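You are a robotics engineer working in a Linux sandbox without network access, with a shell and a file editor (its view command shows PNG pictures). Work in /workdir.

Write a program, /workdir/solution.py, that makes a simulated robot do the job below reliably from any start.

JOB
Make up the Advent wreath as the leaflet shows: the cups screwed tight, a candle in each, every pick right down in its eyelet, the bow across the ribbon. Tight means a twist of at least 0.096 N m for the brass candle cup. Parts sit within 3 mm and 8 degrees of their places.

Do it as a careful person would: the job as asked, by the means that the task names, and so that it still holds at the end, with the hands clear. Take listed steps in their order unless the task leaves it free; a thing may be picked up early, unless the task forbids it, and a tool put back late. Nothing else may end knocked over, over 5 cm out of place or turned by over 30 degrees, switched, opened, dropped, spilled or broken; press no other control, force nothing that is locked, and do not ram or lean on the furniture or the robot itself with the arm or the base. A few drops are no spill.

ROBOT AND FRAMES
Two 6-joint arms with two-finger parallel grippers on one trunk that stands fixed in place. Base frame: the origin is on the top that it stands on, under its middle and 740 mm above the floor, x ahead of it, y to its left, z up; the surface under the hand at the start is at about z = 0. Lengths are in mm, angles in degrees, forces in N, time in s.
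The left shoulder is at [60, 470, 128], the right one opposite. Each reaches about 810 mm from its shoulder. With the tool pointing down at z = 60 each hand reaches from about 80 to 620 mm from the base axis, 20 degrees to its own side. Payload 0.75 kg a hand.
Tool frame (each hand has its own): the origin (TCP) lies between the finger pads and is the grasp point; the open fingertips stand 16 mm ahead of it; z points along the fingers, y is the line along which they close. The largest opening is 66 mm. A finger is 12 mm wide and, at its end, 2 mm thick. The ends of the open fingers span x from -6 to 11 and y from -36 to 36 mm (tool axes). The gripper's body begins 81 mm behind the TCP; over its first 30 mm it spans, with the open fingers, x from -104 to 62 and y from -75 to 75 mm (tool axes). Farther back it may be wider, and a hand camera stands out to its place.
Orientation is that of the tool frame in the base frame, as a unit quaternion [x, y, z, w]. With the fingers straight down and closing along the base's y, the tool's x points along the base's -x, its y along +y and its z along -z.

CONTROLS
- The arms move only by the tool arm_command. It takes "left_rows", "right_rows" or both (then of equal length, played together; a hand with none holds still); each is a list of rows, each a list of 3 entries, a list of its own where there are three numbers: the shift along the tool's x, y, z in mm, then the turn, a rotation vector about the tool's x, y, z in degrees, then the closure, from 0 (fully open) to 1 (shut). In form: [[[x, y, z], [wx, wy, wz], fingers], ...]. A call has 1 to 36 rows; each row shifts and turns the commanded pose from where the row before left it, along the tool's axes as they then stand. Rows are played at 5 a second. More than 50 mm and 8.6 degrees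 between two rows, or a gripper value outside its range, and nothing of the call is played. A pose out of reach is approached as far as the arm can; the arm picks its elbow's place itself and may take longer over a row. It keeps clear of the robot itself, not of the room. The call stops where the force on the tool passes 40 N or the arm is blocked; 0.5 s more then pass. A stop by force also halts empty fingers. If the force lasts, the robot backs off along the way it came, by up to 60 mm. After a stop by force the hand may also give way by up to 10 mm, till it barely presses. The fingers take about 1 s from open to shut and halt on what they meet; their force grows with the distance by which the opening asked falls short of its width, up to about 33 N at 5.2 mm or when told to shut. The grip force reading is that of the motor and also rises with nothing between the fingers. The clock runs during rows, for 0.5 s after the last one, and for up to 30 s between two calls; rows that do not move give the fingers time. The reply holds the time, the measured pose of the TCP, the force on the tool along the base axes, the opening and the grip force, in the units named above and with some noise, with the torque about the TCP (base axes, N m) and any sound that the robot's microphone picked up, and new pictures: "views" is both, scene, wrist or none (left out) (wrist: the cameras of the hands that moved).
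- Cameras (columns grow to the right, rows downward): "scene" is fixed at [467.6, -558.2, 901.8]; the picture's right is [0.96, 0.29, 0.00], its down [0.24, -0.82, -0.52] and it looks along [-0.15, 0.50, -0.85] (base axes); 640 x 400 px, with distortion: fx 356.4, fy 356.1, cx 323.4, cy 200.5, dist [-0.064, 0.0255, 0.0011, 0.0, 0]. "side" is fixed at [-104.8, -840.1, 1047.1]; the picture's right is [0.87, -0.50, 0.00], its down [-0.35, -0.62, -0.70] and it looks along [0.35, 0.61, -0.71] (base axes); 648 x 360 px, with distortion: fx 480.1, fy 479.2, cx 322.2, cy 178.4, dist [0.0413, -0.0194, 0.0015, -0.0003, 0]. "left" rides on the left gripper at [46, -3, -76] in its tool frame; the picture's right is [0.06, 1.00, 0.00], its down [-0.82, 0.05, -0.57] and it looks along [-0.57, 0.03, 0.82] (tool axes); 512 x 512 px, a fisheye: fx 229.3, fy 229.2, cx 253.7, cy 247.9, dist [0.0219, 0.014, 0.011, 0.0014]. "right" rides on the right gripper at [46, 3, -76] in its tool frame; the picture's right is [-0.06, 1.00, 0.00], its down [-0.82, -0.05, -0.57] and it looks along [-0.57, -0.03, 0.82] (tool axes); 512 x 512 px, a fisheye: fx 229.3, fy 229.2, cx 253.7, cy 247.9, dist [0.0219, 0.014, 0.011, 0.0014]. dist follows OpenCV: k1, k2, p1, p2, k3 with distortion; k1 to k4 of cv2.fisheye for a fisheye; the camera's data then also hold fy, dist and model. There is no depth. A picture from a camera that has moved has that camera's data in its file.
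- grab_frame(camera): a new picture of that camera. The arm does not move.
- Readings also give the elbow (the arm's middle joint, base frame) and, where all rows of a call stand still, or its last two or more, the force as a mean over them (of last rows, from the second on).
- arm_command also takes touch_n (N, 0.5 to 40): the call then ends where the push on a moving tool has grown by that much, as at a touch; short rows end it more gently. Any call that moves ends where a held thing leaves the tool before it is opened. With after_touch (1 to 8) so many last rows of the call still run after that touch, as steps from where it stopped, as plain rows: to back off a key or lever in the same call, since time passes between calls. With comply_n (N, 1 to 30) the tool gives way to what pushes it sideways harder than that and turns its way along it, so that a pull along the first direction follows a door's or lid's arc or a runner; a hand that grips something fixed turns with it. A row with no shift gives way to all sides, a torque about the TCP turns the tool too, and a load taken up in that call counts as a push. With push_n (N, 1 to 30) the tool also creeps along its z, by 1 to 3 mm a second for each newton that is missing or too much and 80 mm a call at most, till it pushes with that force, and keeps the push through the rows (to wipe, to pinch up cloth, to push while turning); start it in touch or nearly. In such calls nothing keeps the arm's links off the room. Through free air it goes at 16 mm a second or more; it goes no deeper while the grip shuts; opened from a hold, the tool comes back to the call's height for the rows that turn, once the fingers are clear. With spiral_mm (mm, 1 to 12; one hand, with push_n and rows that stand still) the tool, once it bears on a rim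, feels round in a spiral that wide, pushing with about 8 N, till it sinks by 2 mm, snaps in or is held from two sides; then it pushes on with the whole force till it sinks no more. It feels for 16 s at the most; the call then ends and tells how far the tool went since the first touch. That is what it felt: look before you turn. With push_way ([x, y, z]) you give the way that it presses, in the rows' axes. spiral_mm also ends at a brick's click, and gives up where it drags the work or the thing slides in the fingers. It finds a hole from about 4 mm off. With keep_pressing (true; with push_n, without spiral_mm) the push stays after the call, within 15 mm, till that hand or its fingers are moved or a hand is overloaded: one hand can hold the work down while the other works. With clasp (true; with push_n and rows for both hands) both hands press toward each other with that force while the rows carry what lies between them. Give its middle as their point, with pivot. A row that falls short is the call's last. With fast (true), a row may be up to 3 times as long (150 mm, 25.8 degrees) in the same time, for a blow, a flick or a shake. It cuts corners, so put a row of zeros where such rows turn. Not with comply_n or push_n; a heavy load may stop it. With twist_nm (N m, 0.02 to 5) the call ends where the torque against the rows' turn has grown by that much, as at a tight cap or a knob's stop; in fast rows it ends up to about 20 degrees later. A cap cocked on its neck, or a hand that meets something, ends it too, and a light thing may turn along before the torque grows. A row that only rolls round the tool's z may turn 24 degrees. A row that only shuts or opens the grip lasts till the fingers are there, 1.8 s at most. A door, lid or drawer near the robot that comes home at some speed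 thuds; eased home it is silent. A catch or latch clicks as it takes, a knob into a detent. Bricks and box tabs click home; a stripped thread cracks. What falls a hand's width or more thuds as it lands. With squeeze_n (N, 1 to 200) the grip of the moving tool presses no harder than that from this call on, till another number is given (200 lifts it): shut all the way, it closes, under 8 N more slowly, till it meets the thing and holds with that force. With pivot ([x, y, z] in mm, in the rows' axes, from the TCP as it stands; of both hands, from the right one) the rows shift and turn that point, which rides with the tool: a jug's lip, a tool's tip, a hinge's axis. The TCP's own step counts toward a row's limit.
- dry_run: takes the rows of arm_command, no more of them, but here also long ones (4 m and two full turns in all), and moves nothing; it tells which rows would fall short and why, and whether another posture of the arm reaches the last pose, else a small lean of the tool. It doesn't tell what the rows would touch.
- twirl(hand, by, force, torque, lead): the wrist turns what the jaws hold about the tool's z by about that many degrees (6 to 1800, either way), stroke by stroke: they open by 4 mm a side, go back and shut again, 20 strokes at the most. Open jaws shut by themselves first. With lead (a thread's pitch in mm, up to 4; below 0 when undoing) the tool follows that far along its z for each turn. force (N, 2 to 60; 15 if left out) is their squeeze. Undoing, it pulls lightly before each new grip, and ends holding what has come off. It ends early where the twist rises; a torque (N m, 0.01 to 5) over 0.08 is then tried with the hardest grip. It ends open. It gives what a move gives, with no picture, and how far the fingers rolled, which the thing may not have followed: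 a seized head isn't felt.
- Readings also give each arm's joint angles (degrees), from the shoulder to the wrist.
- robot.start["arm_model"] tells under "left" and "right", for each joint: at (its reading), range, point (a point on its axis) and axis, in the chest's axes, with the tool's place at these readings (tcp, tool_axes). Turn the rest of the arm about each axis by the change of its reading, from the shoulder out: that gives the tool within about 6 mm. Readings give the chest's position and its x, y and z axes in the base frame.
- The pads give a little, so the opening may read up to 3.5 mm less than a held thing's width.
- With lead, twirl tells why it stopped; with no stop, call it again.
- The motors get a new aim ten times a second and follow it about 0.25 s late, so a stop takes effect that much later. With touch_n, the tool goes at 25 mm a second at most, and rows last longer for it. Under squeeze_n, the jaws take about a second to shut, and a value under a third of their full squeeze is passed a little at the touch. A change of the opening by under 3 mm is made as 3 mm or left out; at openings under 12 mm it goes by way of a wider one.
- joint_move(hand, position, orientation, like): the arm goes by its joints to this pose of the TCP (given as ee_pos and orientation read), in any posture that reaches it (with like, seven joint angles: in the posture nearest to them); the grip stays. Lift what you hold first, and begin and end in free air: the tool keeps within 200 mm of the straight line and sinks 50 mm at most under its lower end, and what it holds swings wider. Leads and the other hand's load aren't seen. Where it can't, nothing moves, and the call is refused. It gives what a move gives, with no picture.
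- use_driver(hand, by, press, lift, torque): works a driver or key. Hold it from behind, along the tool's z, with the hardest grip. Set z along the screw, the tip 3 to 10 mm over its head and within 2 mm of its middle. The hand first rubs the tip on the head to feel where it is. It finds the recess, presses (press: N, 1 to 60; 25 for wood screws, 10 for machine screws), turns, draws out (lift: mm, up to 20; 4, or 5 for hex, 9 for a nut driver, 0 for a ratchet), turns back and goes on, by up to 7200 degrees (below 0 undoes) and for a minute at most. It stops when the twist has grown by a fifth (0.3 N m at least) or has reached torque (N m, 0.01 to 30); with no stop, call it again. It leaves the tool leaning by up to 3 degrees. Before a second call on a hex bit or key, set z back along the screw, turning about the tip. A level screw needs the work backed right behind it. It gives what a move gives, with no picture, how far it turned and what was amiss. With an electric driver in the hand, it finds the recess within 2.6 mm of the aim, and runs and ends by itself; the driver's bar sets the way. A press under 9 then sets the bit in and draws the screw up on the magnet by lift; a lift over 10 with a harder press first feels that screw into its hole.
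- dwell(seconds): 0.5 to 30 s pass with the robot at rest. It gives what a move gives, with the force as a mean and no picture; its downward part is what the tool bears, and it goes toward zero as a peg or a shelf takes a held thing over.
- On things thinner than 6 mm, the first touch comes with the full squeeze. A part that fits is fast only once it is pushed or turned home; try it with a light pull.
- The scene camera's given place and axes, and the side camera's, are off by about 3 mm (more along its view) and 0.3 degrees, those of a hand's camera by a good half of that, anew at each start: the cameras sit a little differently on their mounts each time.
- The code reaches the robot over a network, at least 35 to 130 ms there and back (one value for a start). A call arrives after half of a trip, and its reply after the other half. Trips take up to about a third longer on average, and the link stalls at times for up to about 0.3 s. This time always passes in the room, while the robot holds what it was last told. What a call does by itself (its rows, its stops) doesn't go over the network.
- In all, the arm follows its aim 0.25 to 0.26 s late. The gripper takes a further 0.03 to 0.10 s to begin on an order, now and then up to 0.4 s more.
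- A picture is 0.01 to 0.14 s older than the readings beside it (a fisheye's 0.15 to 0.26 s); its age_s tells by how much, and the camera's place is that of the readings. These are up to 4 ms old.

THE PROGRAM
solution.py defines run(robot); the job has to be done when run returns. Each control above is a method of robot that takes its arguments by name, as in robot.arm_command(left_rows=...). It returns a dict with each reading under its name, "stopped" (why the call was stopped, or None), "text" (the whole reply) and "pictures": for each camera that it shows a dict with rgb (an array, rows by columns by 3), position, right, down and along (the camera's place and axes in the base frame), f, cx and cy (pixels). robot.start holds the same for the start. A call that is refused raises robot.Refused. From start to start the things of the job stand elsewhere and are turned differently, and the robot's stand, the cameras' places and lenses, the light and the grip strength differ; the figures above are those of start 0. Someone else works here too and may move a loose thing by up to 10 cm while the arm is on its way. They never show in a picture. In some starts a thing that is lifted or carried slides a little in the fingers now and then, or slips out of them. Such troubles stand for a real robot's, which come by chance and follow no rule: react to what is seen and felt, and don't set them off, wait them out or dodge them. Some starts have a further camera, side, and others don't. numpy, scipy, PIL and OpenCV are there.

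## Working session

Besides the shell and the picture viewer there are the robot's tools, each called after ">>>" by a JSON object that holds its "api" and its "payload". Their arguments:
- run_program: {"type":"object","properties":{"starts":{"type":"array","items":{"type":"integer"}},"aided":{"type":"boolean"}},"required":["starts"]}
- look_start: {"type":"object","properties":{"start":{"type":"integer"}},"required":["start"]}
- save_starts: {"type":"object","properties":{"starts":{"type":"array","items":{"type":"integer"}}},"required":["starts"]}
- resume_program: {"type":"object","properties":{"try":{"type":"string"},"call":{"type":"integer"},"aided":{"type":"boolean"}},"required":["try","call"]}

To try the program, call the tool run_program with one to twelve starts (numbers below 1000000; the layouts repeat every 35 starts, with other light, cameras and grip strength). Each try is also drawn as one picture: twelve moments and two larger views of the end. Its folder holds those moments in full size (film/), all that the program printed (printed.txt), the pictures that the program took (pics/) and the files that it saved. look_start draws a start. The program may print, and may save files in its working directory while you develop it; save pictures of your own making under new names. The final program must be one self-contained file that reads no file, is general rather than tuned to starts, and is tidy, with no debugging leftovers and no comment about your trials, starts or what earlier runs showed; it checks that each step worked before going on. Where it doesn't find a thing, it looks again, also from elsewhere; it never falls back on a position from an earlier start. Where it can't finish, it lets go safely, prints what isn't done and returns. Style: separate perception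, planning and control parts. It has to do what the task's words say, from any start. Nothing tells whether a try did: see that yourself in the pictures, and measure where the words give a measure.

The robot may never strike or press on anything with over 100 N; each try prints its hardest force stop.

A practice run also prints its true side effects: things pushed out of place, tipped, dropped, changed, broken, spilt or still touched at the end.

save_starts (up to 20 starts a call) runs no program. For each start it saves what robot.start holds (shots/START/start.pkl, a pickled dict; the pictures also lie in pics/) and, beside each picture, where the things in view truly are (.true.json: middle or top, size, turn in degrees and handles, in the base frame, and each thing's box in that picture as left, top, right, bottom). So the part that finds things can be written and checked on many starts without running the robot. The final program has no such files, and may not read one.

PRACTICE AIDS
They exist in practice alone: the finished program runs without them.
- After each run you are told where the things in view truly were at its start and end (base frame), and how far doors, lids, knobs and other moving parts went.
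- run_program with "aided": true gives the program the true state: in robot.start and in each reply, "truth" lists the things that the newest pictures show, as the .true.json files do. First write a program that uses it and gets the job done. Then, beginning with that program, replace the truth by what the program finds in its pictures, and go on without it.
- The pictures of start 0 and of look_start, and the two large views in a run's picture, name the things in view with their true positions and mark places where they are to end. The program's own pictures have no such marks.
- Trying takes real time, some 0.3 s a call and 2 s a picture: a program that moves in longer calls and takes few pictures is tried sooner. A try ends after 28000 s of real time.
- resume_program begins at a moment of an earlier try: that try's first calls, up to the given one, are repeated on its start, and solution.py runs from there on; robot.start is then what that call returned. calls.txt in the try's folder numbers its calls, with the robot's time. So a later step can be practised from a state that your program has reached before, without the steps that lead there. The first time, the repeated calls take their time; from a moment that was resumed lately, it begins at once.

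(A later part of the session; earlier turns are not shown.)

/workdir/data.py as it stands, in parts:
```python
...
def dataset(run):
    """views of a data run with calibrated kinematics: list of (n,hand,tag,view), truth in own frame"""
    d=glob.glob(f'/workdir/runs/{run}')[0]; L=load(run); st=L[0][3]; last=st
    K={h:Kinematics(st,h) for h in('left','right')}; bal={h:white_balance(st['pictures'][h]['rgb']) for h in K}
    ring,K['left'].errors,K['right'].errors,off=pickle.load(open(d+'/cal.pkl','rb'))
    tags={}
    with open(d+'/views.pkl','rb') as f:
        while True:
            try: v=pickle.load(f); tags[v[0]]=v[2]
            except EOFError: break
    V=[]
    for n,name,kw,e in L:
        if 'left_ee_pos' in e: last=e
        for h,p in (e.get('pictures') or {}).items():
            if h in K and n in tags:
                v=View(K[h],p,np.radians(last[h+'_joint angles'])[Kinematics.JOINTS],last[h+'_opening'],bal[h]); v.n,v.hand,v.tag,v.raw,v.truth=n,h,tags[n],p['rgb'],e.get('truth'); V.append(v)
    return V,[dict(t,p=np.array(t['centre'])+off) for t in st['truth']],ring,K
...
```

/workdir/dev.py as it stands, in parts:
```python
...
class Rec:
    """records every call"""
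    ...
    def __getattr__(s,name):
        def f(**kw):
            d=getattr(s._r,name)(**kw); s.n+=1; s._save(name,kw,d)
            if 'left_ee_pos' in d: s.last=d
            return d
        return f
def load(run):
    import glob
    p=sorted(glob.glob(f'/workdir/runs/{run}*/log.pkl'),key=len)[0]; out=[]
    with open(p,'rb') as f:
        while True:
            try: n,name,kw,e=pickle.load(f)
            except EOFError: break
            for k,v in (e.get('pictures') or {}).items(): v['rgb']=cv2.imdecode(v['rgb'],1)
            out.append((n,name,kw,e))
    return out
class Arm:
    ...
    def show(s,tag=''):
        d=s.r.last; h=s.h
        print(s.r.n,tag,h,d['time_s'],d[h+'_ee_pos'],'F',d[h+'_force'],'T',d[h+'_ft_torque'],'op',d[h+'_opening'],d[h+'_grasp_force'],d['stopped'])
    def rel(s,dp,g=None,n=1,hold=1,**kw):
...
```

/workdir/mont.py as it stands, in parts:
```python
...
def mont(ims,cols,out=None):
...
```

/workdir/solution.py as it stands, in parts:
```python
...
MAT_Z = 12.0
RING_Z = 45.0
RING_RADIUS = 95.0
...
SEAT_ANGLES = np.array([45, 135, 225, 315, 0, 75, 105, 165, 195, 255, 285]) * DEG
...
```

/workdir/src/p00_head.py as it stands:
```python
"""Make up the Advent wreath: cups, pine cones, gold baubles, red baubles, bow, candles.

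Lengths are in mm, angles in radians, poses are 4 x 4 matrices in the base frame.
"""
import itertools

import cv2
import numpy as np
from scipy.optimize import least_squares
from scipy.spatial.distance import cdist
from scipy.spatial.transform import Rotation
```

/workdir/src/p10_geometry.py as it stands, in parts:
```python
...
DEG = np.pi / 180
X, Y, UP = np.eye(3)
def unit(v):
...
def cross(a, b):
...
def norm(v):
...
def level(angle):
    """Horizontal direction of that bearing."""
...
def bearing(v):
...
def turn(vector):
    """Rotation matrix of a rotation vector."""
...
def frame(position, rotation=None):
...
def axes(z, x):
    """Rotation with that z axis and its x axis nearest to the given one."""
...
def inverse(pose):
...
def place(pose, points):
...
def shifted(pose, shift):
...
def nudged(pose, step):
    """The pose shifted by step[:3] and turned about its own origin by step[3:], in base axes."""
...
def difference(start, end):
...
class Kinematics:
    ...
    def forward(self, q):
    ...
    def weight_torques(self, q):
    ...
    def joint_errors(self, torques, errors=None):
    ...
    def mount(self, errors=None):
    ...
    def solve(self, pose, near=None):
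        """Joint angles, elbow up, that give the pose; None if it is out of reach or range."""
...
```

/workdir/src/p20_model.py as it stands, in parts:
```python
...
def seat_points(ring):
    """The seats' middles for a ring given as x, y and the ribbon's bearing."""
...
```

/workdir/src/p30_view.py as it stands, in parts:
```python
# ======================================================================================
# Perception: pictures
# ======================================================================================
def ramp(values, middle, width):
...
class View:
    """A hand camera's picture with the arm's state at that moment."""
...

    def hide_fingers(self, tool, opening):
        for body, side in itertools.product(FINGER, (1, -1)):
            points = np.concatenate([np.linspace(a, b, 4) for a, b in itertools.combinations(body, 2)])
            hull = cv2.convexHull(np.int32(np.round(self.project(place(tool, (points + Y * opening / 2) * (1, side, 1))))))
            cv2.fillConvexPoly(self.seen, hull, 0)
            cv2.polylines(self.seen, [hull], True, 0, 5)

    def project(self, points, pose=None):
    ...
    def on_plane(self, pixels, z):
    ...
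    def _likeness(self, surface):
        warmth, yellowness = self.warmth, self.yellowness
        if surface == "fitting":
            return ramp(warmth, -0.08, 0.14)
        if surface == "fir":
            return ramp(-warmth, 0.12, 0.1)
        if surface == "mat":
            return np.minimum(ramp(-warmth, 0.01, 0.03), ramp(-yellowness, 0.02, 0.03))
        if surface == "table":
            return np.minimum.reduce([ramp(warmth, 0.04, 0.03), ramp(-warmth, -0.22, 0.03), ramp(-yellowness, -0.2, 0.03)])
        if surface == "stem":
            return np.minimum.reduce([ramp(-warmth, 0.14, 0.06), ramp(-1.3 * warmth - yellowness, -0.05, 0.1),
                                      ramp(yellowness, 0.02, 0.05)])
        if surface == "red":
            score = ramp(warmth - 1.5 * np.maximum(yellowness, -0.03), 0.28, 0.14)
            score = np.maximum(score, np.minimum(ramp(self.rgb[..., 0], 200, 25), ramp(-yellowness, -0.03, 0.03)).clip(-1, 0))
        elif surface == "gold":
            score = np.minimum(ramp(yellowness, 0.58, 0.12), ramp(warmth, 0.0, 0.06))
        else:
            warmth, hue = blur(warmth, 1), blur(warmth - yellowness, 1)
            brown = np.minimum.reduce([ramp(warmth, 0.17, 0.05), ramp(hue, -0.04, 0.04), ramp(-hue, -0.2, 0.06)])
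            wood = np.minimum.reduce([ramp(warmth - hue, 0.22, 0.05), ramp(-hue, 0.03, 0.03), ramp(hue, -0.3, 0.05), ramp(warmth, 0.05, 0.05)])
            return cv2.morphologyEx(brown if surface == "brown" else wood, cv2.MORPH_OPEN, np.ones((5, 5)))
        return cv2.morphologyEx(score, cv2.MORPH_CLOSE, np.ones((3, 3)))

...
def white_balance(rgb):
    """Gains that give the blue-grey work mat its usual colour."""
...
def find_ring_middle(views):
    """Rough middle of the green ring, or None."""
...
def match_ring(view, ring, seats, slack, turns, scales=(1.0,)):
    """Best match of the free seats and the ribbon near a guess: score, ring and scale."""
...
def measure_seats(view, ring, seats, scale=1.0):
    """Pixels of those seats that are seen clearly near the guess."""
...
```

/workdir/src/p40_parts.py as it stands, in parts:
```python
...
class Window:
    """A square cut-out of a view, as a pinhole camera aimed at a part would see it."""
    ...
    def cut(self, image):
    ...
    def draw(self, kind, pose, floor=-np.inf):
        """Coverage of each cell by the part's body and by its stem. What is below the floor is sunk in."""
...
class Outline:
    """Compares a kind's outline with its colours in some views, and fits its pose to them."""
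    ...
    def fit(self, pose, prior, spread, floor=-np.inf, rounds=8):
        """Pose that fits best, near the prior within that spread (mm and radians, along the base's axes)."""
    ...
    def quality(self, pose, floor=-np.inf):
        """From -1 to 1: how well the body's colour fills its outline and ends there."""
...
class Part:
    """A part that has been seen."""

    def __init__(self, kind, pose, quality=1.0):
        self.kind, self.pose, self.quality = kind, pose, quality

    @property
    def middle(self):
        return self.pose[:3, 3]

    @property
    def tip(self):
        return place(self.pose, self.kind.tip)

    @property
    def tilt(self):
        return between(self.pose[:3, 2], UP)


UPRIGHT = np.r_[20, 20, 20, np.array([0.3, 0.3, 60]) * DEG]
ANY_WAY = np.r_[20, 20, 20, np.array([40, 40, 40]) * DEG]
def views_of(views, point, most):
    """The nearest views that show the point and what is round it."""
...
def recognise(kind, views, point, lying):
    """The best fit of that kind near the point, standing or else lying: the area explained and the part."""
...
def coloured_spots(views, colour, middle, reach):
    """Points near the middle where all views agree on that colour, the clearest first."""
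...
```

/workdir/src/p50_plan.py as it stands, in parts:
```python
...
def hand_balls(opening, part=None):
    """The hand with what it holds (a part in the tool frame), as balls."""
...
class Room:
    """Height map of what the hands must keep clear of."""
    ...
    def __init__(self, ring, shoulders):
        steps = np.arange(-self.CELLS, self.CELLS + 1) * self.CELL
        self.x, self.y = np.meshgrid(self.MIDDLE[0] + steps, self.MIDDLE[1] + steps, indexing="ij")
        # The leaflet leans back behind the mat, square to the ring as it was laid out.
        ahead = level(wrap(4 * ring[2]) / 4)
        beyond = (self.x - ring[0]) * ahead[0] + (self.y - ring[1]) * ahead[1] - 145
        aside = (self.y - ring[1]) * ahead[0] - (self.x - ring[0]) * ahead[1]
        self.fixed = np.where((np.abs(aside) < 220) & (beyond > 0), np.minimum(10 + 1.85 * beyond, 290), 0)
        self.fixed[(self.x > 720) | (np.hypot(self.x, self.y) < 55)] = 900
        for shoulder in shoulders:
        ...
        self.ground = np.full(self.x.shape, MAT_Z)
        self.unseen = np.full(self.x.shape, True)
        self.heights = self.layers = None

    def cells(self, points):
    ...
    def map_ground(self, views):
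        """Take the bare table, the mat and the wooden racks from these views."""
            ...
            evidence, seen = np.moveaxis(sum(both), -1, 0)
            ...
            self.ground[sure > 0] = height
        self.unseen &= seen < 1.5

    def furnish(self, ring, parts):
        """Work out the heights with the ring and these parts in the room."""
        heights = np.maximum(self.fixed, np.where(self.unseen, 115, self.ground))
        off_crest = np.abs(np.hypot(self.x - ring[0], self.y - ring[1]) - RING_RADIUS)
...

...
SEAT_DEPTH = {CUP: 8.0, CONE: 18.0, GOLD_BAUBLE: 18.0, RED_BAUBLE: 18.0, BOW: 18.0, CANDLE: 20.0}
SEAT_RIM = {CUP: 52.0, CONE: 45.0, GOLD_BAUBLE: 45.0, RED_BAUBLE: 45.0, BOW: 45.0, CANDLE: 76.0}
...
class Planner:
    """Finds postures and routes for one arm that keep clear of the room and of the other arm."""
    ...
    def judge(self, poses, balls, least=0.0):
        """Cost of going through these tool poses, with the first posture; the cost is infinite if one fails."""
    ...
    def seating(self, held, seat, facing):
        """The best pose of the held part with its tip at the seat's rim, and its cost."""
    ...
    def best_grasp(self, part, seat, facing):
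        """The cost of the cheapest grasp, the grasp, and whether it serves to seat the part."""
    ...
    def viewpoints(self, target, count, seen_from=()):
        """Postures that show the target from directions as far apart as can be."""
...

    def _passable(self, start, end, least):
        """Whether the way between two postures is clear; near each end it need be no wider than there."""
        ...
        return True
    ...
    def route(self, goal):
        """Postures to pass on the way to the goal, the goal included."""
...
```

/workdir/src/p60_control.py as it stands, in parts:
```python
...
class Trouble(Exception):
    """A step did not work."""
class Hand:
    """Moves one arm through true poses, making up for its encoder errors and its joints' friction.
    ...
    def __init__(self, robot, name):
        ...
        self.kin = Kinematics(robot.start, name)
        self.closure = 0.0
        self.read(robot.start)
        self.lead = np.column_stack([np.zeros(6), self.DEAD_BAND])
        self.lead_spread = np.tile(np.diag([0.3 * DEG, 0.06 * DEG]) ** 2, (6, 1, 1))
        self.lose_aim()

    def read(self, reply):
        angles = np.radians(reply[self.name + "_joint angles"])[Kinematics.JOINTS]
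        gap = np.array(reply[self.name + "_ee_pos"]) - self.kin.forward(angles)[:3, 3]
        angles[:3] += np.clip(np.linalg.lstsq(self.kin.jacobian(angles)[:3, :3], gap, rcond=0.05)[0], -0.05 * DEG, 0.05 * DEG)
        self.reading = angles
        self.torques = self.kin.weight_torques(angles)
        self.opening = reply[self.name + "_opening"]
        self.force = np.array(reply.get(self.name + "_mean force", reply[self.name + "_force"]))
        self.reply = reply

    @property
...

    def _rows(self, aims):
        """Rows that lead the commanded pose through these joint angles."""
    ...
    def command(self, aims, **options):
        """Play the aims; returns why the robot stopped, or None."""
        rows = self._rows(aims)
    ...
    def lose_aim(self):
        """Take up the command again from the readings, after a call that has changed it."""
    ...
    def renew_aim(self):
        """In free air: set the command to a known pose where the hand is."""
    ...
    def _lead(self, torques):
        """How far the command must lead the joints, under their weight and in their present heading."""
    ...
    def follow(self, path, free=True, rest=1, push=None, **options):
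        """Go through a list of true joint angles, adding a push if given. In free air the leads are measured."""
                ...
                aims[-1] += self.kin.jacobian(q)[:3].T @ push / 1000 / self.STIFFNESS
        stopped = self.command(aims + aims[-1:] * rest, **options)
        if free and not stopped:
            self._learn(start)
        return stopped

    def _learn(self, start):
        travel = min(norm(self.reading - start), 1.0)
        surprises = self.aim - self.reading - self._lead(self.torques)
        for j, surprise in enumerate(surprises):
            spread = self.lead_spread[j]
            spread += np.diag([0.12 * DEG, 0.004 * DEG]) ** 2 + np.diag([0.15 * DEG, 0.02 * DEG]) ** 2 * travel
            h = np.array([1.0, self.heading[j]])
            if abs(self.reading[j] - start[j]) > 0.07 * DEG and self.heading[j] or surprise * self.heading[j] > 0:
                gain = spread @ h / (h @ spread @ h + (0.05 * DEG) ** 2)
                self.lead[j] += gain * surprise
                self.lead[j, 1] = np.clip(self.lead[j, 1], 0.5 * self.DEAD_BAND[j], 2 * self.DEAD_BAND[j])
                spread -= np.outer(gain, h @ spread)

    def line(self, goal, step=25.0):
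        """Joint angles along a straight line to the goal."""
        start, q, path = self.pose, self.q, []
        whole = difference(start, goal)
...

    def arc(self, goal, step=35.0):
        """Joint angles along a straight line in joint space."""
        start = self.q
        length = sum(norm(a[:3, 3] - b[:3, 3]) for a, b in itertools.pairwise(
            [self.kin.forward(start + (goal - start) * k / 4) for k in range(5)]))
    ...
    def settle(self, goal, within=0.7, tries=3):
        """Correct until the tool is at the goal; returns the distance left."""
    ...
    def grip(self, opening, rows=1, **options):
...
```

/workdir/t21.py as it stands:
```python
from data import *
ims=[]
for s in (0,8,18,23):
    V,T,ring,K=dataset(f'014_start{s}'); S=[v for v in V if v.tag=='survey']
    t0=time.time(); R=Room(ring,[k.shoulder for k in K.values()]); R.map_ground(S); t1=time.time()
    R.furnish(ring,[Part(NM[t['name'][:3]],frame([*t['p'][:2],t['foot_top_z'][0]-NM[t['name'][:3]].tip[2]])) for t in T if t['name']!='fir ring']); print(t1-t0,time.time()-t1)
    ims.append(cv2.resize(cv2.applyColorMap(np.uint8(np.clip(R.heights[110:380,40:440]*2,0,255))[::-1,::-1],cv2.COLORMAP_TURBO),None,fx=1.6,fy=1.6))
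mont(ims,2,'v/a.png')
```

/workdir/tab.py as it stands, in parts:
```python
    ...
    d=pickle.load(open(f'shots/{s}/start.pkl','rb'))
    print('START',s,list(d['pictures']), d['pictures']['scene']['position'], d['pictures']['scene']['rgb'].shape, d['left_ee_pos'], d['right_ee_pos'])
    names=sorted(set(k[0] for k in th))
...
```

View /workdir/v/a.png

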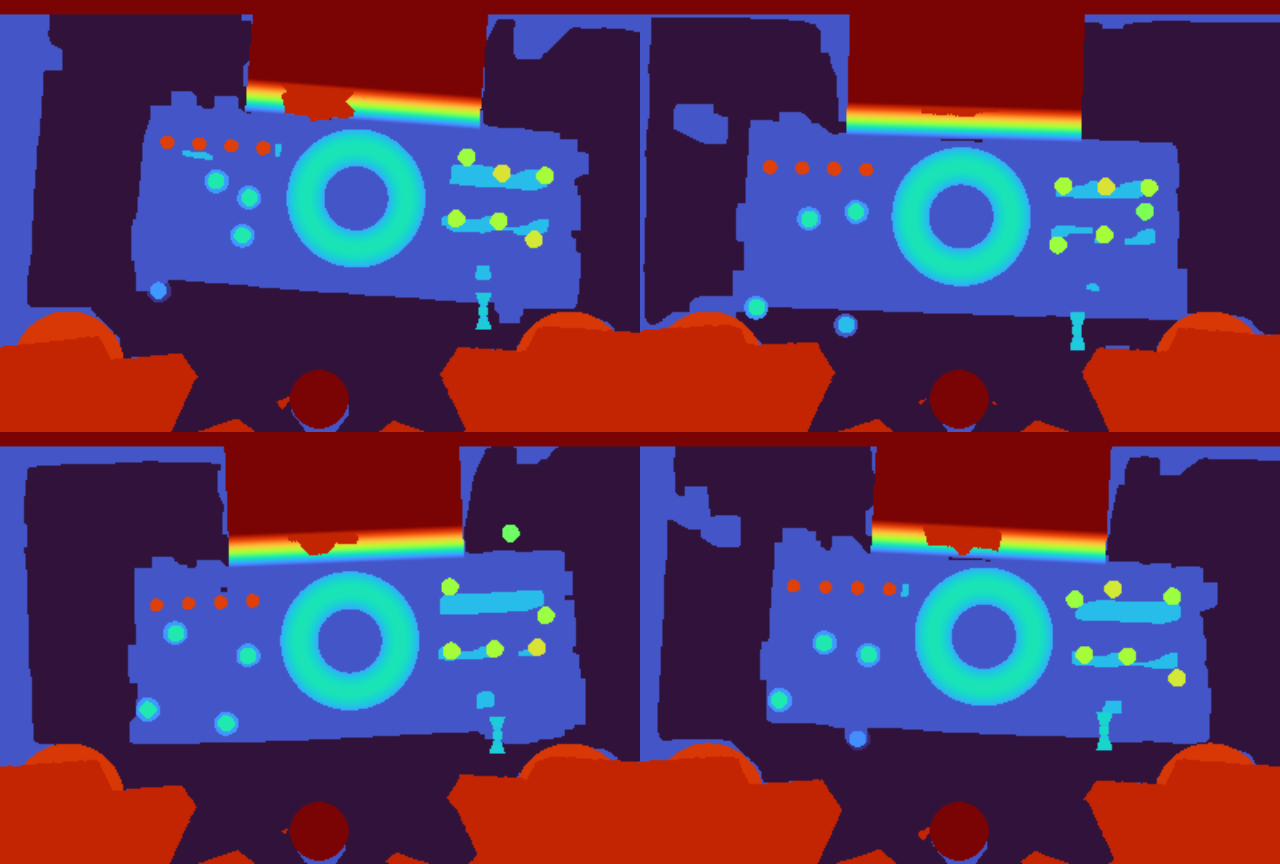

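```bash
cd /workdir && python - <<'EOF'
s=open('src/p50_plan.py').read()
s=s.replace("        self.unseen = np.full(self.x.shape, True)\n","").replace("        self.unseen &= seen < 1.5\n","").replace("np.maximum(self.fixed, np.where(self.unseen, 115, self.ground))","np.maximum(self.fixed, self.ground)")
s=s.replace('''    def _passable(self''','''    def plain_background(self, tool):
        """A posture near that tool pose in which the held part is seen against the bare ground."""
        held, steps = self.hand.held, np.arange(-180, 181, 30)
        eye, tip, middle = place(tool, [self.kin.mount()[:3, 3], held.tip, held.middle])
        shifts = [np.array([x, y, z]) for x in steps for y in steps for z in (25, 50)]
        for shift in sorted(shifts, key=norm):
            rays = [point + shift + unit(point - eye) * np.arange(0, length, 10)[:, None] for point, length in ((tip, 300), (middle, 150))]
            behind = np.concatenate(rays)
            behind = behind[behind[:, 2] > MAT_Z + 8]
            if np.all(self.room.layers[self.room.cells(behind)][:, 5] < behind[:, 2]):
                _, q = self.judge([shifted(tool, shift)], self.hand.balls, least=14)
                if q is not None:
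                    return q
        return self.hand.q

    def _passable(self''')
open('src/p50_plan.py','w').write(s)

s=open('src/p30_view.py').read()
s=s.replace('''            wood = np.minimum.reduce([ramp(warmth - hue, 0.22, 0.05), ramp(-hue, 0.03, 0.03), ramp(hue, -0.3, 0.05), ramp(warmth, 0.05, 0.05)])
            return cv2.morphologyEx(brown if surface == "brown" else wood, cv2.MORPH_OPEN, np.ones((5, 5)))''','''            return cv2.morphologyEx(brown, cv2.MORPH_OPEN, np.ones((5, 5)))''')
s=s.replace('''        if surface == "stem":''','''        if surface == "wood":
            wood = np.minimum.reduce([ramp(yellowness, 0.19, 0.03), ramp(-yellowness, -0.6, 0.05), ramp(warmth, 0.03, 0.03)])
            return np.maximum(wood, np.minimum(ramp(warmth, 0.2, 0.03), 0))
        if surface == "stem":''')
s=s.replace('''    def hide_fingers(''','''    def in_tool_frame(self):
        view = copy.copy(self)
        view.pose = self.kin.mount()
        return view

    def hide_fingers(''')
open('src/p30_view.py','w').write(s)
s=open('src/p00_head.py').read().replace('import itertools','import copy\nimport itertools'); open('src/p00_head.py','w').write(s)

s=open('src/p30_view.py').read()
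s+='''

def fit_ring(view, found, ring):
    """The ring's place and its height above the calibrated one, from the seats that one view shows."""
    def misfit(values):
        points = seat_points(ring + values[:3] * (1, 1, DEG)) + UP * values[3]
        return np.r_[(view.project(points[list(found)]) - list(found.values())).ravel() / 0.5, values / (8, 8, 2, 1.5)]

    values = least_squares(misfit, np.zeros(4), loss="soft_l1").x
    return ring + values[:3] * (1, 1, DEG), values[3]
'''
open('src/p30_view.py','w').write(s)

s=open('src/p40_parts.py').read()
s+='''

def measure(kind, views, guess, spread, floor=-np.inf):
    """The part near a guess of its pose, fitted coarsely and then finely."""
    pose = guess
    for cell, slack in ((2.0, 16), (0.7, 4)):
        outline = Outline(kind, views, pose[:3, 3], cell, slack)
        pose = outline.fit(pose, guess, spread, floor)
    return Part(kind, pose, outline.quality(pose, floor))


def measure_held(view, held):
    """The part between the fingers, in the tool frame."""
    views, kind = [view.in_tool_frame()], held.kind
    spread = np.r_[4, 0.7, 4, np.array([6, 15, 6]) * DEG]
    outline = Outline(kind, views, held.middle, 1.2, 10)
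    guesses = [nudged(held.pose, np.r_[0, 0, 0, Y * angle * DEG]) for angle in (0, -12, 12, -28, 28)]
    fits = [outline.fit(guess, held.pose, spread) for guess in guesses]
    pose = max(fits, key=lambda fit: outline.gain(fit) - 3 * norm(difference(fit, held.pose) / spread) ** 2)
    outline = Outline(kind, views, pose[:3, 3], 0.5, 3)
    pose = outline.fit(pose, held.pose, spread)
    return Part(kind, pose, outline.quality(pose))


def identify(views, point, colour):
    """The likeliest part of that colour near the point, or None."""
    best = (0.0, None)
    for lying in (False, True):
        for kind in [kind for kind in KINDS if kind.colour == colour]:
            gain, part = recognise(kind, views, point, lying)
            lowest = place(part.pose, kind.corners)[:, 2].min()
            if part.quality > 0.45 and -9 < lowest < (25 if kind is CANDLE and not lying else 55):
                best = max(best, (gain * (0.95 if lying else 1) - 12 * lying, part), key=lambda option: option[0])
    return best[1]
'''
open('src/p40_parts.py','w').write(s)

s=open('src/p60_control.py').read()
s=s.replace('''        self.closure = 0.0
''','''        self.closure = 0.0
        self.held = None
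        side = np.sign(self.kin.shoulder[1])
        self.rest_posture = self.kin.solve(frame((290, 380 * side, 230), axes(-UP, (-1, 0.4 * side, 0))))
''')
s=s.replace('''    def _rows(self''','''    @property
    def balls(self):
        return hand_balls(self.opening, self.held)

    @property
    def load(self):
        """The held part in the base frame."""
        return Part(self.held.kind, self.pose @ self.held.pose)

    def _rows(self''')
s=s.replace('''        """Play the aims; returns why the robot stopped, or None."""''','''        """Play the aims."""''')
s=s.replace('''                self.lose_aim()
                return self.reply["stopped"]
        return None
''','''                self.lose_aim()
                raise Trouble(f"the {self.name} arm stopped: {self.reply['stopped']}")
''')
s=s.replace('''        self.lose_aim()
        pose = self.kin.forward(self.aim)
        self.read(self.robot.joint_move(hand=self.name, position=pose[:3, 3].tolist(), like=self.reply[self.name + "_joint angles"],
                                        orientation=Rotation.from_matrix(pose[:3, :3]).as_quat().tolist()))
''','''        self.lose_aim()
        self._joint_move(self.aim)

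    def _joint_move(self, aim):
        pose = self.kin.forward(aim)
        self.read(self.robot.joint_move(hand=self.name, position=pose[:3, 3].tolist(), like=np.insert(aim / DEG, 2, 0).tolist(),
                                        orientation=Rotation.from_matrix(pose[:3, :3]).as_quat().tolist()))
        self.aim = aim
        if self.reply["stopped"]:
            self.lose_aim()
            raise Trouble(f"the {self.name} arm stopped: {self.reply['stopped']}")
''')
s=s.replace('''        stopped = self.command(aims + aims[-1:] * rest, **options)
        if free and not stopped:
            self._learn(start)
        return stopped
''','''        self.command(aims + aims[-1:] * rest, **options)
        if free:
            self._learn(start)

    def go(self, postures):
        """Go from posture to posture, straight in joint space. Rows cannot lead through a straight wrist."""
        path, last = [], self.q
        for posture in postures:
            if last[4] * posture[4] < 0 or min(abs(last[4]), abs(posture[4])) < 10 * DEG:
                if path:
                    self.follow(path, free=False, rest=0)
                torques = self.kin.weight_torques(posture)
                self.heading, path = np.sign(posture - last), []
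                self._joint_move(posture - self.kin.joint_errors(torques) + self._lead(torques))
            else:
                path += self.arc(last, posture)
            last = posture
        self.follow(path or [last], rest=2)
''')
s=s.replace('''    def arc(self, goal, step=35.0):
        """Joint angles along a straight line in joint space."""
        start = self.q
''','''    def arc(self, start, goal, step=35.0):
        """Joint angles along a straight line in joint space."""
''')
s=s.replace('''    def line(self, goal, step=25.0):
        """Joint angles along a straight line to the goal."""
        start, q, path = self.pose, self.q, []''','''    def line(self, goal, step=25.0):
        """Joint angles along a straight line to the goal."""
        start, q, path = self.pose, self.q, []''')
open('src/p60_control.py','w').write(s)
EOF
cat > src/p70_cell.py <<'EOF'


class Cell:
    """The two hands and what their cameras have shown of the ring and the parts."""

    def __init__(self, robot):
        self.robot = robot
        self.hands = [Hand(robot, "left"), Hand(robot, "right")]
        self.balance = {hand.name: white_balance(robot.start["pictures"][hand.name]["rgb"]) for hand in self.hands}
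        self.ring = self.room = None
        self.sightings = []
        self.loose = []
        self.mounted = []  # pairs of kind and seat

    def other(self, hand):
        return self.hands[hand is self.hands[0]]

    def nearest_hands(self, point):
        return sorted(self.hands, key=lambda hand: norm(point - hand.kin.shoulder))

    def view(self, hand, picture=None):
        picture = picture or self.robot.grab_frame(camera=hand.name)["pictures"][hand.name]
        view = View(hand.kin, picture, hand.reading, hand.opening, self.balance[hand.name])
        keep(view)  # dev
        return view

    # ---- moving about ----

    def rim(self, kind, seat):
        return np.r_[seat_points(self.ring)[seat, :2], SEAT_RIM[kind]]

    def facing(self):
        """Bearing of the bow's long axis."""
        return self.ring[2] + np.pi / 2

    def seated(self, kind, seat):
        """The part as it stands when it is right down in its seat."""
        return Part(kind, frame(self.rim(kind, seat) - UP * SEAT_DEPTH[kind] - kind.tip, turn(UP * self.facing())))

    def planner(self, hand, without=None):
        """A planner for the hand that keeps clear of all parts but a loose one or those on a seat."""
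        parts = [part for part in self.loose if part is not without]
        self.room.furnish(self.ring, parts + [self.seated(kind, seat) for kind, seat in self.mounted if seat != without])
        return Planner(self.room, hand, self.other(hand))

    def travel(self, hand, posture):
        hand.go(self.planner(hand).route(posture))

    def park(self, hand):
        if np.abs(hand.q - hand.rest_posture).max() > 5 * DEG:
            self.travel(hand, hand.rest_posture)

    # ---- the ring ----

    def free_seats(self):
        return [seat for seat in range(len(SEAT_ANGLES)) if seat not in [taken for _, taken in self.mounted]]

    def _sight_ring(self, view, turns):
        score, ring, scale = match_ring(view, self.ring, self.free_seats(), 54, turns, np.arange(0.85, 1.16, 0.03))
        found = measure_seats(view, ring, self.free_seats(), scale) if score > 1.8 else {}
        if len(found) < 3:
            return
        self.ring[2] = self.ring[2] if self.sightings else ring[2]
        self.sightings.append((view, found))
        self.ring, _ = calibrate(self.sightings, self.ring)
        self.sightings[-1] = (view, measure_seats(view, self.ring, self.free_seats()) or found)

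    def calibrate(self):
        """Find the ring, and the arms' errors from looks at it in several postures."""
        views = [self.view(hand, self.robot.start["pictures"][hand.name]) for hand in self.hands]
        self.ring = np.r_[find_ring_middle(views), 0.0]
        for hand, view in zip(self.hands, views):
            hand.renew_aim()
            self._sight_ring(view, (np.arange(-12, 13, 2) if self.sightings else np.arange(0, 360, 2)) * DEG)
        self.hands[0].go([self.hands[0].rest_posture])
        for hand in self.hands[::-1]:
            outward = level(bearing(self.ring[:2] - hand.kin.shoulder[:2]))
            far = norm(self.ring[:2] - hand.kin.shoulder[:2])
            for back, z, pitch, lean, roll in ((10, 170, 0, 0, 0), (50, 125, 0, 0, 70), (10, 120, 35, 0, 0),
                                               (50, 125, 0, 0, -70), (40, 130, 10, 25, 0), (40, 130, 10, -25, 0)):
                spot = hand.kin.shoulder + outward * min(far - back, 545 + 200 * np.sin(pitch * DEG))
                rotation = turn(outward * lean * DEG) @ turn(cross(outward, UP) * pitch * DEG) @ axes(-UP, -outward)
                hand.go([hand.kin.solve(frame((*spot[:2], z), rotation @ turn(UP * roll * DEG)))])
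                self._sight_ring(self.view(hand), np.arange(-8, 9, 2) * DEG)
            hand.go([hand.rest_posture])
        self.ring, misfit = calibrate(self.sightings, self.ring)
        log('misfit', misfit, self.ring)  # dev
        self.room = Room(self.ring, [hand.kin.shoulder for hand in self.hands])

    def sight_seat(self, view, kind, seat):
        """The rim of a seat as this view shows it."""
        if kind is CANDLE:
            return self.sight_cup(view, seat).tip + UP * 32
        _, ring, _ = match_ring(view, self.ring, self.free_seats(), 12, np.arange(-4, 5, 2) * DEG)
        found = measure_seats(view, ring, self.free_seats())
        if seat not in found:
            log('   seat not found', list(found))  # dev
            raise Trouble("the seat is not where it was")
        self.ring, rise = fit_ring(view, found, ring)
        point = view.on_plane(found[seat], RING_Z + rise)
        log('   seat', seat, list(found), point, 'ring', self.ring)  # dev
        return point + UP * (SEAT_RIM[kind] - RING_Z)

    def sight_cup(self, view, seat):
        guess = self.seated(CUP, seat).pose
        cup = measure(CUP, [view], guess, np.r_[8, 8, 1.2, np.full(3, 0.5 * DEG)])
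        show(view, cup, 'cup')  # dev
        if cup.quality < 0.55:
            raise Trouble("the cup is not where it was")
        return cup

    # ---- the parts ----

    def survey(self, hands, round_number=0):
        """Look over the hands' sides of the table and note the loose parts there."""
        views = []
        for hand in hands:
            self.park(self.other(hand))
            side = np.sign(hand.kin.shoulder[1])
            for radius, angle in ((250, -15), (370, -15), (490, -15), (490, -45), (490, -70), (370, -62), (250, -62)):
                outward = level(side * (angle + 9 * (round_number % 3)) * DEG)
                spot = hand.kin.shoulder + outward * (radius - 25 * (round_number % 2))
                self.travel(hand, hand.kin.solve(frame((*spot[:2], 215), axes(-UP, -outward))))
                views.append(self.view(hand))
        self.room.map_ground(views)
        self.loose = [part for part in self.loose if self.nearest_hands(part.middle)[0] not in hands]
        for colour in ("red", "gold", "brown"):
            for spot in coloured_spots(views, colour, Room.MIDDLE, 560):
                near = views_of(views, spot, 3)
                if len(near) > 1 and self._is_new(spot):
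                    part = identify(near, spot, colour)
                    if part and self._is_new(part.middle):
                        self.loose.append(part)
        log('survey', *[f'{p.kind.name[:4]} {p.middle.round()} T{p.tilt / DEG:.0f} q{p.quality:.2f};' for p in self.loose])  # dev

    def _is_new(self, point):
        """Whether something seen there is neither a known part nor belongs to the ring or the room."""
        for part in self.loose + [self.seated(kind, seat) for kind, seat in self.mounted]:
            if np.linalg.norm(place(part.pose, part.kind.corners) - point, axis=1).min() < 17:
                return False
        on_ring = abs(norm(point[:2] - self.ring[:2]) - RING_RADIUS) < 34 and point[2] < RING_Z + 5
        return not on_ring and self.room.fixed[self.room.cells(point)] == 0

    def examine(self, part):
        """Look at a loose part from near by and from several sides; returns what it turns out to be, or None."""
        hand = self.nearest_hands(part.middle)[0]
        self.park(self.other(hand))
        hand.grip(Hand.OPEN)
        postures, views = self.planner(hand).viewpoints(part.middle, 3), []
        while postures:
            postures.sort(key=lambda q: -norm(q - hand.q))
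            self.travel(hand, postures.pop())
            views.append(self.view(hand))
        self.loose.remove(part)
        spots = [spot for spot in coloured_spots(views, part.kind.colour, part.middle, 36) if norm(spot - part.middle) < 40]
        found = identify(views, min(spots + [part.middle], key=lambda spot: norm(spot - part.middle)), part.kind.colour) if spots else None
        if found is None or not self._is_new(found.middle):
            log('examine: nothing')  # dev
            return None
        standing = found.tilt < 3 * DEG
        found = measure(found.kind, views, found.pose, UPRIGHT if standing else ANY_WAY, RACK_Z if standing and found.kind is CANDLE else -np.inf)
        for view in views:  # dev
            show(view, found, 'examine')  # dev
        self.loose.append(found)
        return found

    def find(self, kind):
        """A loose part of that kind, seen from near by."""
        for round_number in range(1, 4):
            for part in sorted(self.loose, key=lambda part: (part.kind is not kind, norm(part.middle[:2] - self.ring[:2]))):
                if part.kind.colour == kind.colour and (part.kind is kind or round_number > 1):
                    found = self.examine(part)
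                    if found is None and round_number == 1:
                        break
                    if found and found.kind is kind:
                        return found
            self.survey(self.hands, round_number)
        raise Trouble(f"no {kind.name} is to be seen")
EOF
cat > src/p80_job.py <<'EOF'


SQUEEZE = 25


class Job:
    """The steps of the leaflet."""

    def __init__(self, robot):
        self.cell = Cell(robot)

    def pick_up(self, kind, seat):
        """Find a part and take it; returns the hand that holds it."""
        cell = self.cell
        part = cell.find(kind)
        options = [(*cell.planner(hand, part).best_grasp(part, cell.rim(kind, seat), cell.facing()), hand) for hand in cell.hands]
        cost, grasp, direct, hand = min(options, key=lambda option: option[0])
        if grasp is None:
            raise Trouble(f"neither hand can get at the {kind.name}")
        log('grasp', hand.name, 'cost %.1f' % cost, direct, grasp.family[0], grasp.family[1] / DEG)  # dev
        cell.park(cell.other(hand))
        hand.grip(grasp.opening)
        tool = part.pose @ grasp.tool
        cell.travel(hand, hand.kin.solve(shifted(tool, -45 * tool[:3, 2])))
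        view = cell.view(hand)
        floor = RACK_Z if kind is CANDLE and part.tilt < 10 * DEG else -np.inf
        seen = measure(kind, [view], part.pose, np.r_[2, 2, 2, np.full(3, 1.5 * DEG)], floor)
        show(view, seen, 'hover')  # dev
        if seen.quality < 0.4:
            raise Trouble(f"the {kind.name} is not where it was")
        tool = seen.pose @ grasp.tool
        hand.follow(hand.line(shifted(tool, -25 * tool[:3, 2]), 10))
        hand.follow(hand.line(tool, 6))
        log('   at', difference(tool, hand.pose)[:3])  # dev
        hand.settle(tool, within=1.2, tries=1)
        self.close(hand, grasp, seen)
        cell.loose.remove(part)
        hand.follow(hand.line(shifted(hand.pose, 22 * UP), 4), free=False, rest=0)
        hand.follow(hand.line(shifted(hand.pose, 18 * UP), 9))
        return hand

    def close(self, hand, grasp, part):
        width = hand.grip(0, rows=7, squeeze_n=SQUEEZE)
        state(hand, 'closed')  # dev
        if not grasp.width - 5 < width < grasp.width + 4:
            raise Trouble(f"the {part.kind.name} is not between the fingers")
        pose = inverse(hand.pose) @ part.pose
        pose[1, 3] = 0
        hand.held = Part(part.kind, pose)

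    def look_at_load(self, hand):
        view = self.cell.view(hand)
        held = measure_held(view, hand.held)
        log('   held moved', difference(hand.held.pose, held.pose) / np.r_[1, 1, 1, DEG, DEG, DEG], 'tip', held.tip, 'q %.2f' % held.quality)  # dev
        show(view.in_tool_frame(), held, 'held')  # dev
        if held.quality < 0.35:
            raise Trouble(f"the {held.kind.name} is not seen in the hand")
        hand.held = held

    def insert(self, hand, seat):
        cell, kind = self.cell, hand.held.kind
        for looked in (False, True):
            planner = cell.planner(hand, seat)
            _, pose = planner.seating(hand.held, cell.rim(kind, seat), cell.facing())
            if pose is None:
                raise Trouble(f"the {kind.name} cannot be seated as it is held")
            if not looked:
                cell.travel(hand, cell.planner(hand).plain_background(pose @ inverse(hand.held.pose)))
                self.look_at_load(hand)

        def tool_at(point):
            return frame(point - kind.tip, pose[:3, :3]) @ inverse(hand.held.pose)

        rim = cell.rim(kind, seat)
        cell.travel(hand, hand.kin.solve(tool_at(rim + 25 * UP)))
        outward = level(bearing(rim - (hand.pose @ hand.kin.mount())[:3, 3]))
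        for along, across in ((0, 0), (1.2, 0), (-1.2, 0), (0, 1.2), (0, -1.2), (2.4, 0), (-2.4, 0)):
            hand.follow(hand.line(tool_at(rim + 14 * UP), 5))
            view = cell.view(hand)
            rim = cell.sight_seat(view, kind, seat)
            show(view, hand.load, 'above', rim)  # dev
            aim = rim + outward * along + cross(UP, outward) * across
            hand.follow(hand.line(tool_at(aim + 5 * UP), 3))
            before = hand.load.tip - rim  # dev
            hand.follow(hand.line(tool_at(aim - 6 * UP), 2), free=False)
            gap = hand.load.tip - rim
            log('   poke', (along, across), 'before', np.r_[before @ outward, before @ cross(UP, outward), before[2]], 'after', np.r_[gap @ outward, gap @ cross(UP, outward), gap[2]], hand.force)  # dev
            show(cell.view(hand), hand.load, 'poke', rim)  # dev
            if gap[2] < -3:
                break
        else:
            raise Trouble(f"the {kind.name} does not go in")
        aim = np.r_[hand.load.tip[:2], rim[2]]
        for depth in np.arange(9, SEAT_DEPTH[kind] + 1, 3):
            hand.follow(hand.line(tool_at(aim - depth * UP), 2), free=False)
            log('   down', depth, hand.load.tip - rim, hand.force)  # dev
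        for push in (3, 6, 10, 15, 20) if kind is not CUP else (2,):
            hand.follow([hand.kin.solve(tool_at(aim - SEAT_DEPTH[kind] * UP), hand.q)], free=False, rest=2, push=-push * UP)
            log('   push', push, hand.load.tip - rim, hand.force)  # dev
        show(cell.view(hand), hand.load, 'pushed', rim)  # dev
        hand.follow([hand.q], free=False, rest=2)
        hand.grip(hand.opening + 16, rows=4)
        hand.held = None
        cell.mounted.append((kind, seat))
        hand.follow(hand.line(shifted(hand.pose, -45 * hand.pose[:3, 2]), 8))
        view = cell.view(hand)
        show(view, measure(kind, [view], cell.seated(kind, seat).pose, np.r_[5, 5, 5, np.full(3, 3 * DEG)], RING_Z), 'done')  # dev
        tr(cell, view, kind, rim)  # dev
        hand.renew_aim()
EOF
cat > devhooks.py <<'EOF'
import sys,pickle,time,os,traceback; sys.path.insert(0,'/workdir')
from dev import Rec
np.set_printoptions(precision=1,suppress=True,linewidth=250)
REC=[None]
def log(*a):
    r=REC[0]
    with open('dev.txt','a') as f: print('%d %.0f'%(r.n,r.last['time_s']) if r else '',*a,file=f)
def state(h,tag=''):
    log('  ',tag,h.name[0],h.pose[:3,3],'F',h.force,'op',h.opening,h.reply[h.name+'_grasp_force'],h.reply['stopped'] or '')
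def keep(view):
    r=REC[0]; view.n=r.n; view.truth=getattr(r,'truth',None)
    with open('views.pkl','ab') as f: pickle.dump((r.n,view.pose,view.kin.errors,view.reading,view.opening),f)
def show(view,part,tag,rim=None):
    kind,pose=part.kind,part.pose
    w=Window(view,pose[:3,3] if rim is None else (pose[:3,3]+rim)/2,kind.size+4,(kind.size+4)/120); im=w.cut(np.ascontiguousarray(view.rgb[...,::-1])); im=np.uint8(255*(np.clip(im,0,255)/255)**.7)
    im[w.seen<.5]=im[w.seen<.5]*.7+[40,0,0]
    d=w.draw(kind,pose)
    for k,col in((0,(255,255,0)),(1,(0,255,255))):
        for c in cv2.findContours(np.uint8(d[...,k]>.5),cv2.RETR_LIST,cv2.CHAIN_APPROX_NONE)[0]:
            c=c[::3,0]; im[c[:,1],c[:,0]]=col
    if rim is not None:
        c=(rim+np.array([level(a)*3.5 for a in np.arange(12)*np.pi/6])-w.eye)@w.rotation; c=np.int32(c[:,:2]*w.focal/c[:,2:]+w.cells/2).clip(0,w.cells-1); im[c[:,1],c[:,0]]=(255,0,255)
    cv2.putText(im,'%d %s'%(view.n,tag),(3,14),0,.5,(0,255,255),1)
    os.makedirs('fit',exist_ok=True); cv2.imwrite('fit/%04d_%s.png'%(view.n,tag),im)
    with open('fits.pkl','ab') as f: pickle.dump((view.n,tag,kind.name,pose,rim),f)
    if rim is None: log('  ',tag,kind.name,part.middle,'T%.0f q%.2f'%(part.tilt/DEG,part.quality))
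def tr(cell,view,kind,p):
    T=view.truth or []
    ring=[t for t in T if t['name']=='fir ring']
    T=[t for t in T if kind.name in t['name'] and ('cup' in t['name'])==(kind is CUP)]
    if T:
        t=min(T,key=lambda t:norm(np.array(t['centre'])[:2]-p[:2])); log('   TRUE',t['name'],t['centre'],'yaw',t['yaw'],'tilt',t['tilt'],t['foot_top_z'],[(r['centre'],r['yaw']) for r in ring])
def recorded(robot):
    REC[0]=Rec(robot); return REC[0]
def cached_start(cell,robot):
    """calibration and first survey, cached by start"""
    st=robot.start
    key='/workdir/cache/b%d_%d_%d.pkl'%(st['pictures']['left']['rgb'].astype(int).sum()//100000,st['left_ee_pos'][0],st['right_ee_pos'][1])
    if os.path.exists(key):
        cell.ring,cell.hands[0].kin.errors,cell.hands[1].kin.errors,ground,loose=pickle.load(open(key,'rb'))
        cell.room=Room(cell.ring,[h.kin.shoulder for h in cell.hands]); cell.room.ground=ground; cell.loose=[Part(KINDS[k],p,q) for k,p,q in loose]
        for h in cell.hands: h.renew_aim(); h.go([h.rest_posture])
    else:
        cell.calibrate(); cell.survey(cell.hands)
        pickle.dump((cell.ring,cell.hands[0].kin.errors,cell.hands[1].kin.errors,cell.room.ground,[(KINDS.index(p.kind),p.pose,p.quality) for p in cell.loose]),open(key,'wb'))
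EOF
python - <<'EOF'
s=open('/workdir/dev.py').read()
s=s.replace("            if 'left_ee_pos' in d: s.last=d\n","            if 'left_ee_pos' in d: s.last=d\n            s.truth=d.get('truth')\n")
open('/workdir/dev.py','w').write(s)
EOF
cat > fv.py <<'EOF'
# fv.py run first-last [tags] [cols]: montage of fit overlays
import sys,glob,cv2
from mont import *
ims=[]
for run in sys.argv[1].split(','):
  for f in sorted(glob.glob(f'runs/{run}/fit/*.png')):
    n,tag=f.split('/')[-1][:-4].split('_')
    if any(int(p.split('-')[0])<=int(n)<=int(p.split('-')[-1]) for p in sys.argv[2].split(',')) and (len(sys.argv)<4 or sys.argv[3]=='all' or tag in sys.argv[3].split(',')): ims.append(cv2.resize(cv2.imread(f),(240,240)))
mont(ims[:42],min(len(ims),int(sys.argv[4]) if len(sys.argv)>4 else 6),'v/a.png'); print(len(ims))
EOF
cat > e7.py <<'EOF'
def run(robot):
    job=Job(recorded(robot)); c=job.cell; cached_start(c,robot)
    for kind,seat in ((CONE,6),(GOLD_BAUBLE,7),(RED_BAUBLE,5),(BOW,4),(CUP,0)):
        log('=====',kind.name,seat)
        try: job.insert(job.pick_up(kind,seat),seat)
        except Exception as e:
            log('EXC',traceback.format_exc()[-400:]); return
EOF
python build.py e7.py; sed -i 's/^import glob$/import glob\nlog=keep=show=state=tr=lambda *a,**k:None/' lib.py; python t21.py
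```

```text
1.3950557708740234 0.036022186279296875
0.9455595016479492 0.035076141357421875
0.9924697875976562 0.0461578369140625
0.9376754760742188 0.04031538963317871
```

>>> {"api": "run_program", "payload": {"starts": [3,1], "aided": true}}

```text
start 3: the program ran to its end; ended at 355 s after 199 calls; force stops 0; side effects: aw bow is still touched; picture: runs/015_start3/film.png
truly, at the start (base frame, mm): fir ring middle [350.0, -16.0, 32.0], turned -89.0 degrees; advent candle middle [429.0, 166.0, 63.0], turned -89.0 degrees; advent candle middle [428.0, 226.0, 63.0], turned -89.0 degrees; advent candle middle [426.0, 286.0, 63.0], turned -89.0 degrees; advent candle middle [425.0, 346.0, 63.0], turned -89.0 degrees; red bauble pick middle [416.0, -205.0, 40.0], turned -89.0 degrees; pine cone pick middle [418.0, -285.0, 45.0], turned -89.0 degrees; gold bauble pick middle [420.0, -365.0, 40.0], turned -89.0 degrees; gold bauble pick middle [326.0, -206.0, 40.0], turned -89.0 degrees; red bauble pick middle [328.0, -286.0, 40.0], turned -89.0 degrees; pine cone pick middle [369.0, -337.0, 43.0], turned -119.0 degrees; stiff bow pick middle [198.0, -299.0, 30.0], turned 100.0 degrees; brass candle cup middle [367.0, 196.0, 28.0], turned -93.0 degrees; brass candle cup middle [367.0, 307.0, 28.0], turned -84.0 degrees; brass candle cup middle [255.0, 197.0, 28.0], turned 73.0 degrees; brass candle cup middle [174.0, 318.0, 28.0], turned -136.0 degrees
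truly, at the end (base frame, mm): fir ring middle [350.0, -16.0, 32.0], turned -89.0 degrees; advent candle middle [429.0, 166.0, 63.0], turned -89.0 degrees; advent candle middle [428.0, 226.0, 63.0], turned -89.0 degrees; advent candle middle [426.0, 286.0, 63.0], turned -89.0 degrees; advent candle middle [425.0, 346.0, 63.0], turned -89.0 degrees; red bauble pick middle [325.0, 1.0, 23.0], turned -56.0 degrees; pine cone pick middle [371.0, -184.0, 26.0], turned 104.0 degrees; gold bauble pick middle [420.0, -365.0, 40.0], turned -89.0 degrees; gold bauble pick middle [432.0, -50.0, 55.0], turned -47.0 degrees; red bauble pick middle [328.0, -286.0, 40.0], turned -89.0 degrees; pine cone pick middle [369.0, -337.0, 43.0], turned -119.0 degrees; stiff bow pick middle [254.0, -17.0, 75.0], turned 91.0 degrees; brass candle cup middle [367.0, 196.0, 28.0], turned -93.0 degrees; brass candle cup middle [367.0, 307.0, 28.0], turned -84.0 degrees; brass candle cup middle [255.0, 197.0, 28.0], turned 73.0 degrees; brass candle cup middle [174.0, 318.0, 28.0], turned -136.0 degrees

start 1: the program ran to its end; ended at 171 s after 80 calls; force stops 0; side effects: aw pick1 is still touched; picture: runs/015_start1/film.png
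truly, at the start (base frame, mm): fir ring middle [359.0, -42.0, 32.0], turned 1.0 degrees; advent candle middle [455.0, 168.0, 63.0], turned -90.0 degrees; advent candle middle [454.0, 228.0, 63.0], turned -90.0 degrees; advent candle middle [454.0, 288.0, 63.0], turned -90.0 degrees; advent candle middle [453.0, 348.0, 63.0], turned -90.0 degrees; red bauble pick middle [437.0, -202.0, 40.0], turned -90.0 degrees; pine cone pick middle [438.0, -282.0, 45.0], turned -90.0 degrees; gold bauble pick middle [473.0, -365.0, 38.0], turned -100.0 degrees; gold bauble pick middle [347.0, -203.0, 40.0], turned -90.0 degrees; red bauble pick middle [348.0, -283.0, 40.0], turned -90.0 degrees; pine cone pick middle [349.0, -363.0, 45.0], turned -90.0 degrees; stiff bow pick middle [206.0, -284.0, 30.0], turned 68.0 degrees; brass candle cup middle [344.0, 205.0, 28.0], turned 148.0 degrees; brass candle cup middle [379.0, 327.0, 28.0], turned 170.0 degrees; brass candle cup middle [194.0, 210.0, 28.0], turned 54.0 degrees; brass candle cup middle [217.0, 317.0, 28.0], turned 124.0 degrees
truly, at the end (base frame, mm): fir ring middle [359.0, -42.0, 32.0], turned 1.0 degrees; advent candle middle [455.0, 168.0, 63.0], turned -90.0 degrees; advent candle middle [454.0, 228.0, 63.0], turned -90.0 degrees; advent candle middle [454.0, 288.0, 63.0], turned -90.0 degrees; advent candle middle [453.0, 348.0, 63.0], turned -90.0 degrees; red bauble pick middle [437.0, -202.0, 40.0], turned -90.0 degrees; pine cone pick middle [440.0, -28.0, 95.0], turned -75.0 degrees; gold bauble pick middle [473.0, -365.0, 38.0], turned -100.0 degrees; gold bauble pick middle [347.0, -203.0, 40.0], turned -90.0 degrees; red bauble pick middle [348.0, -283.0, 40.0], turned -90.0 degrees; pine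 cone pick middle [349.0, -363.0, 45.0], turned -90.0 degrees; stiff bow pick middle [206.0, -284.0, 30.0], turned 68.0 degrees; brass candle cup middle [344.0, 205.0, 28.0], turned 148.0 degrees; brass candle cup middle [379.0, 327.0, 28.0], turned 170.0 degrees; brass candle cup middle [194.0, 210.0, 28.0], turned 54.0 degrees; brass candle cup middle [217.0, 317.0, 28.0], turned 124.0 degrees
```

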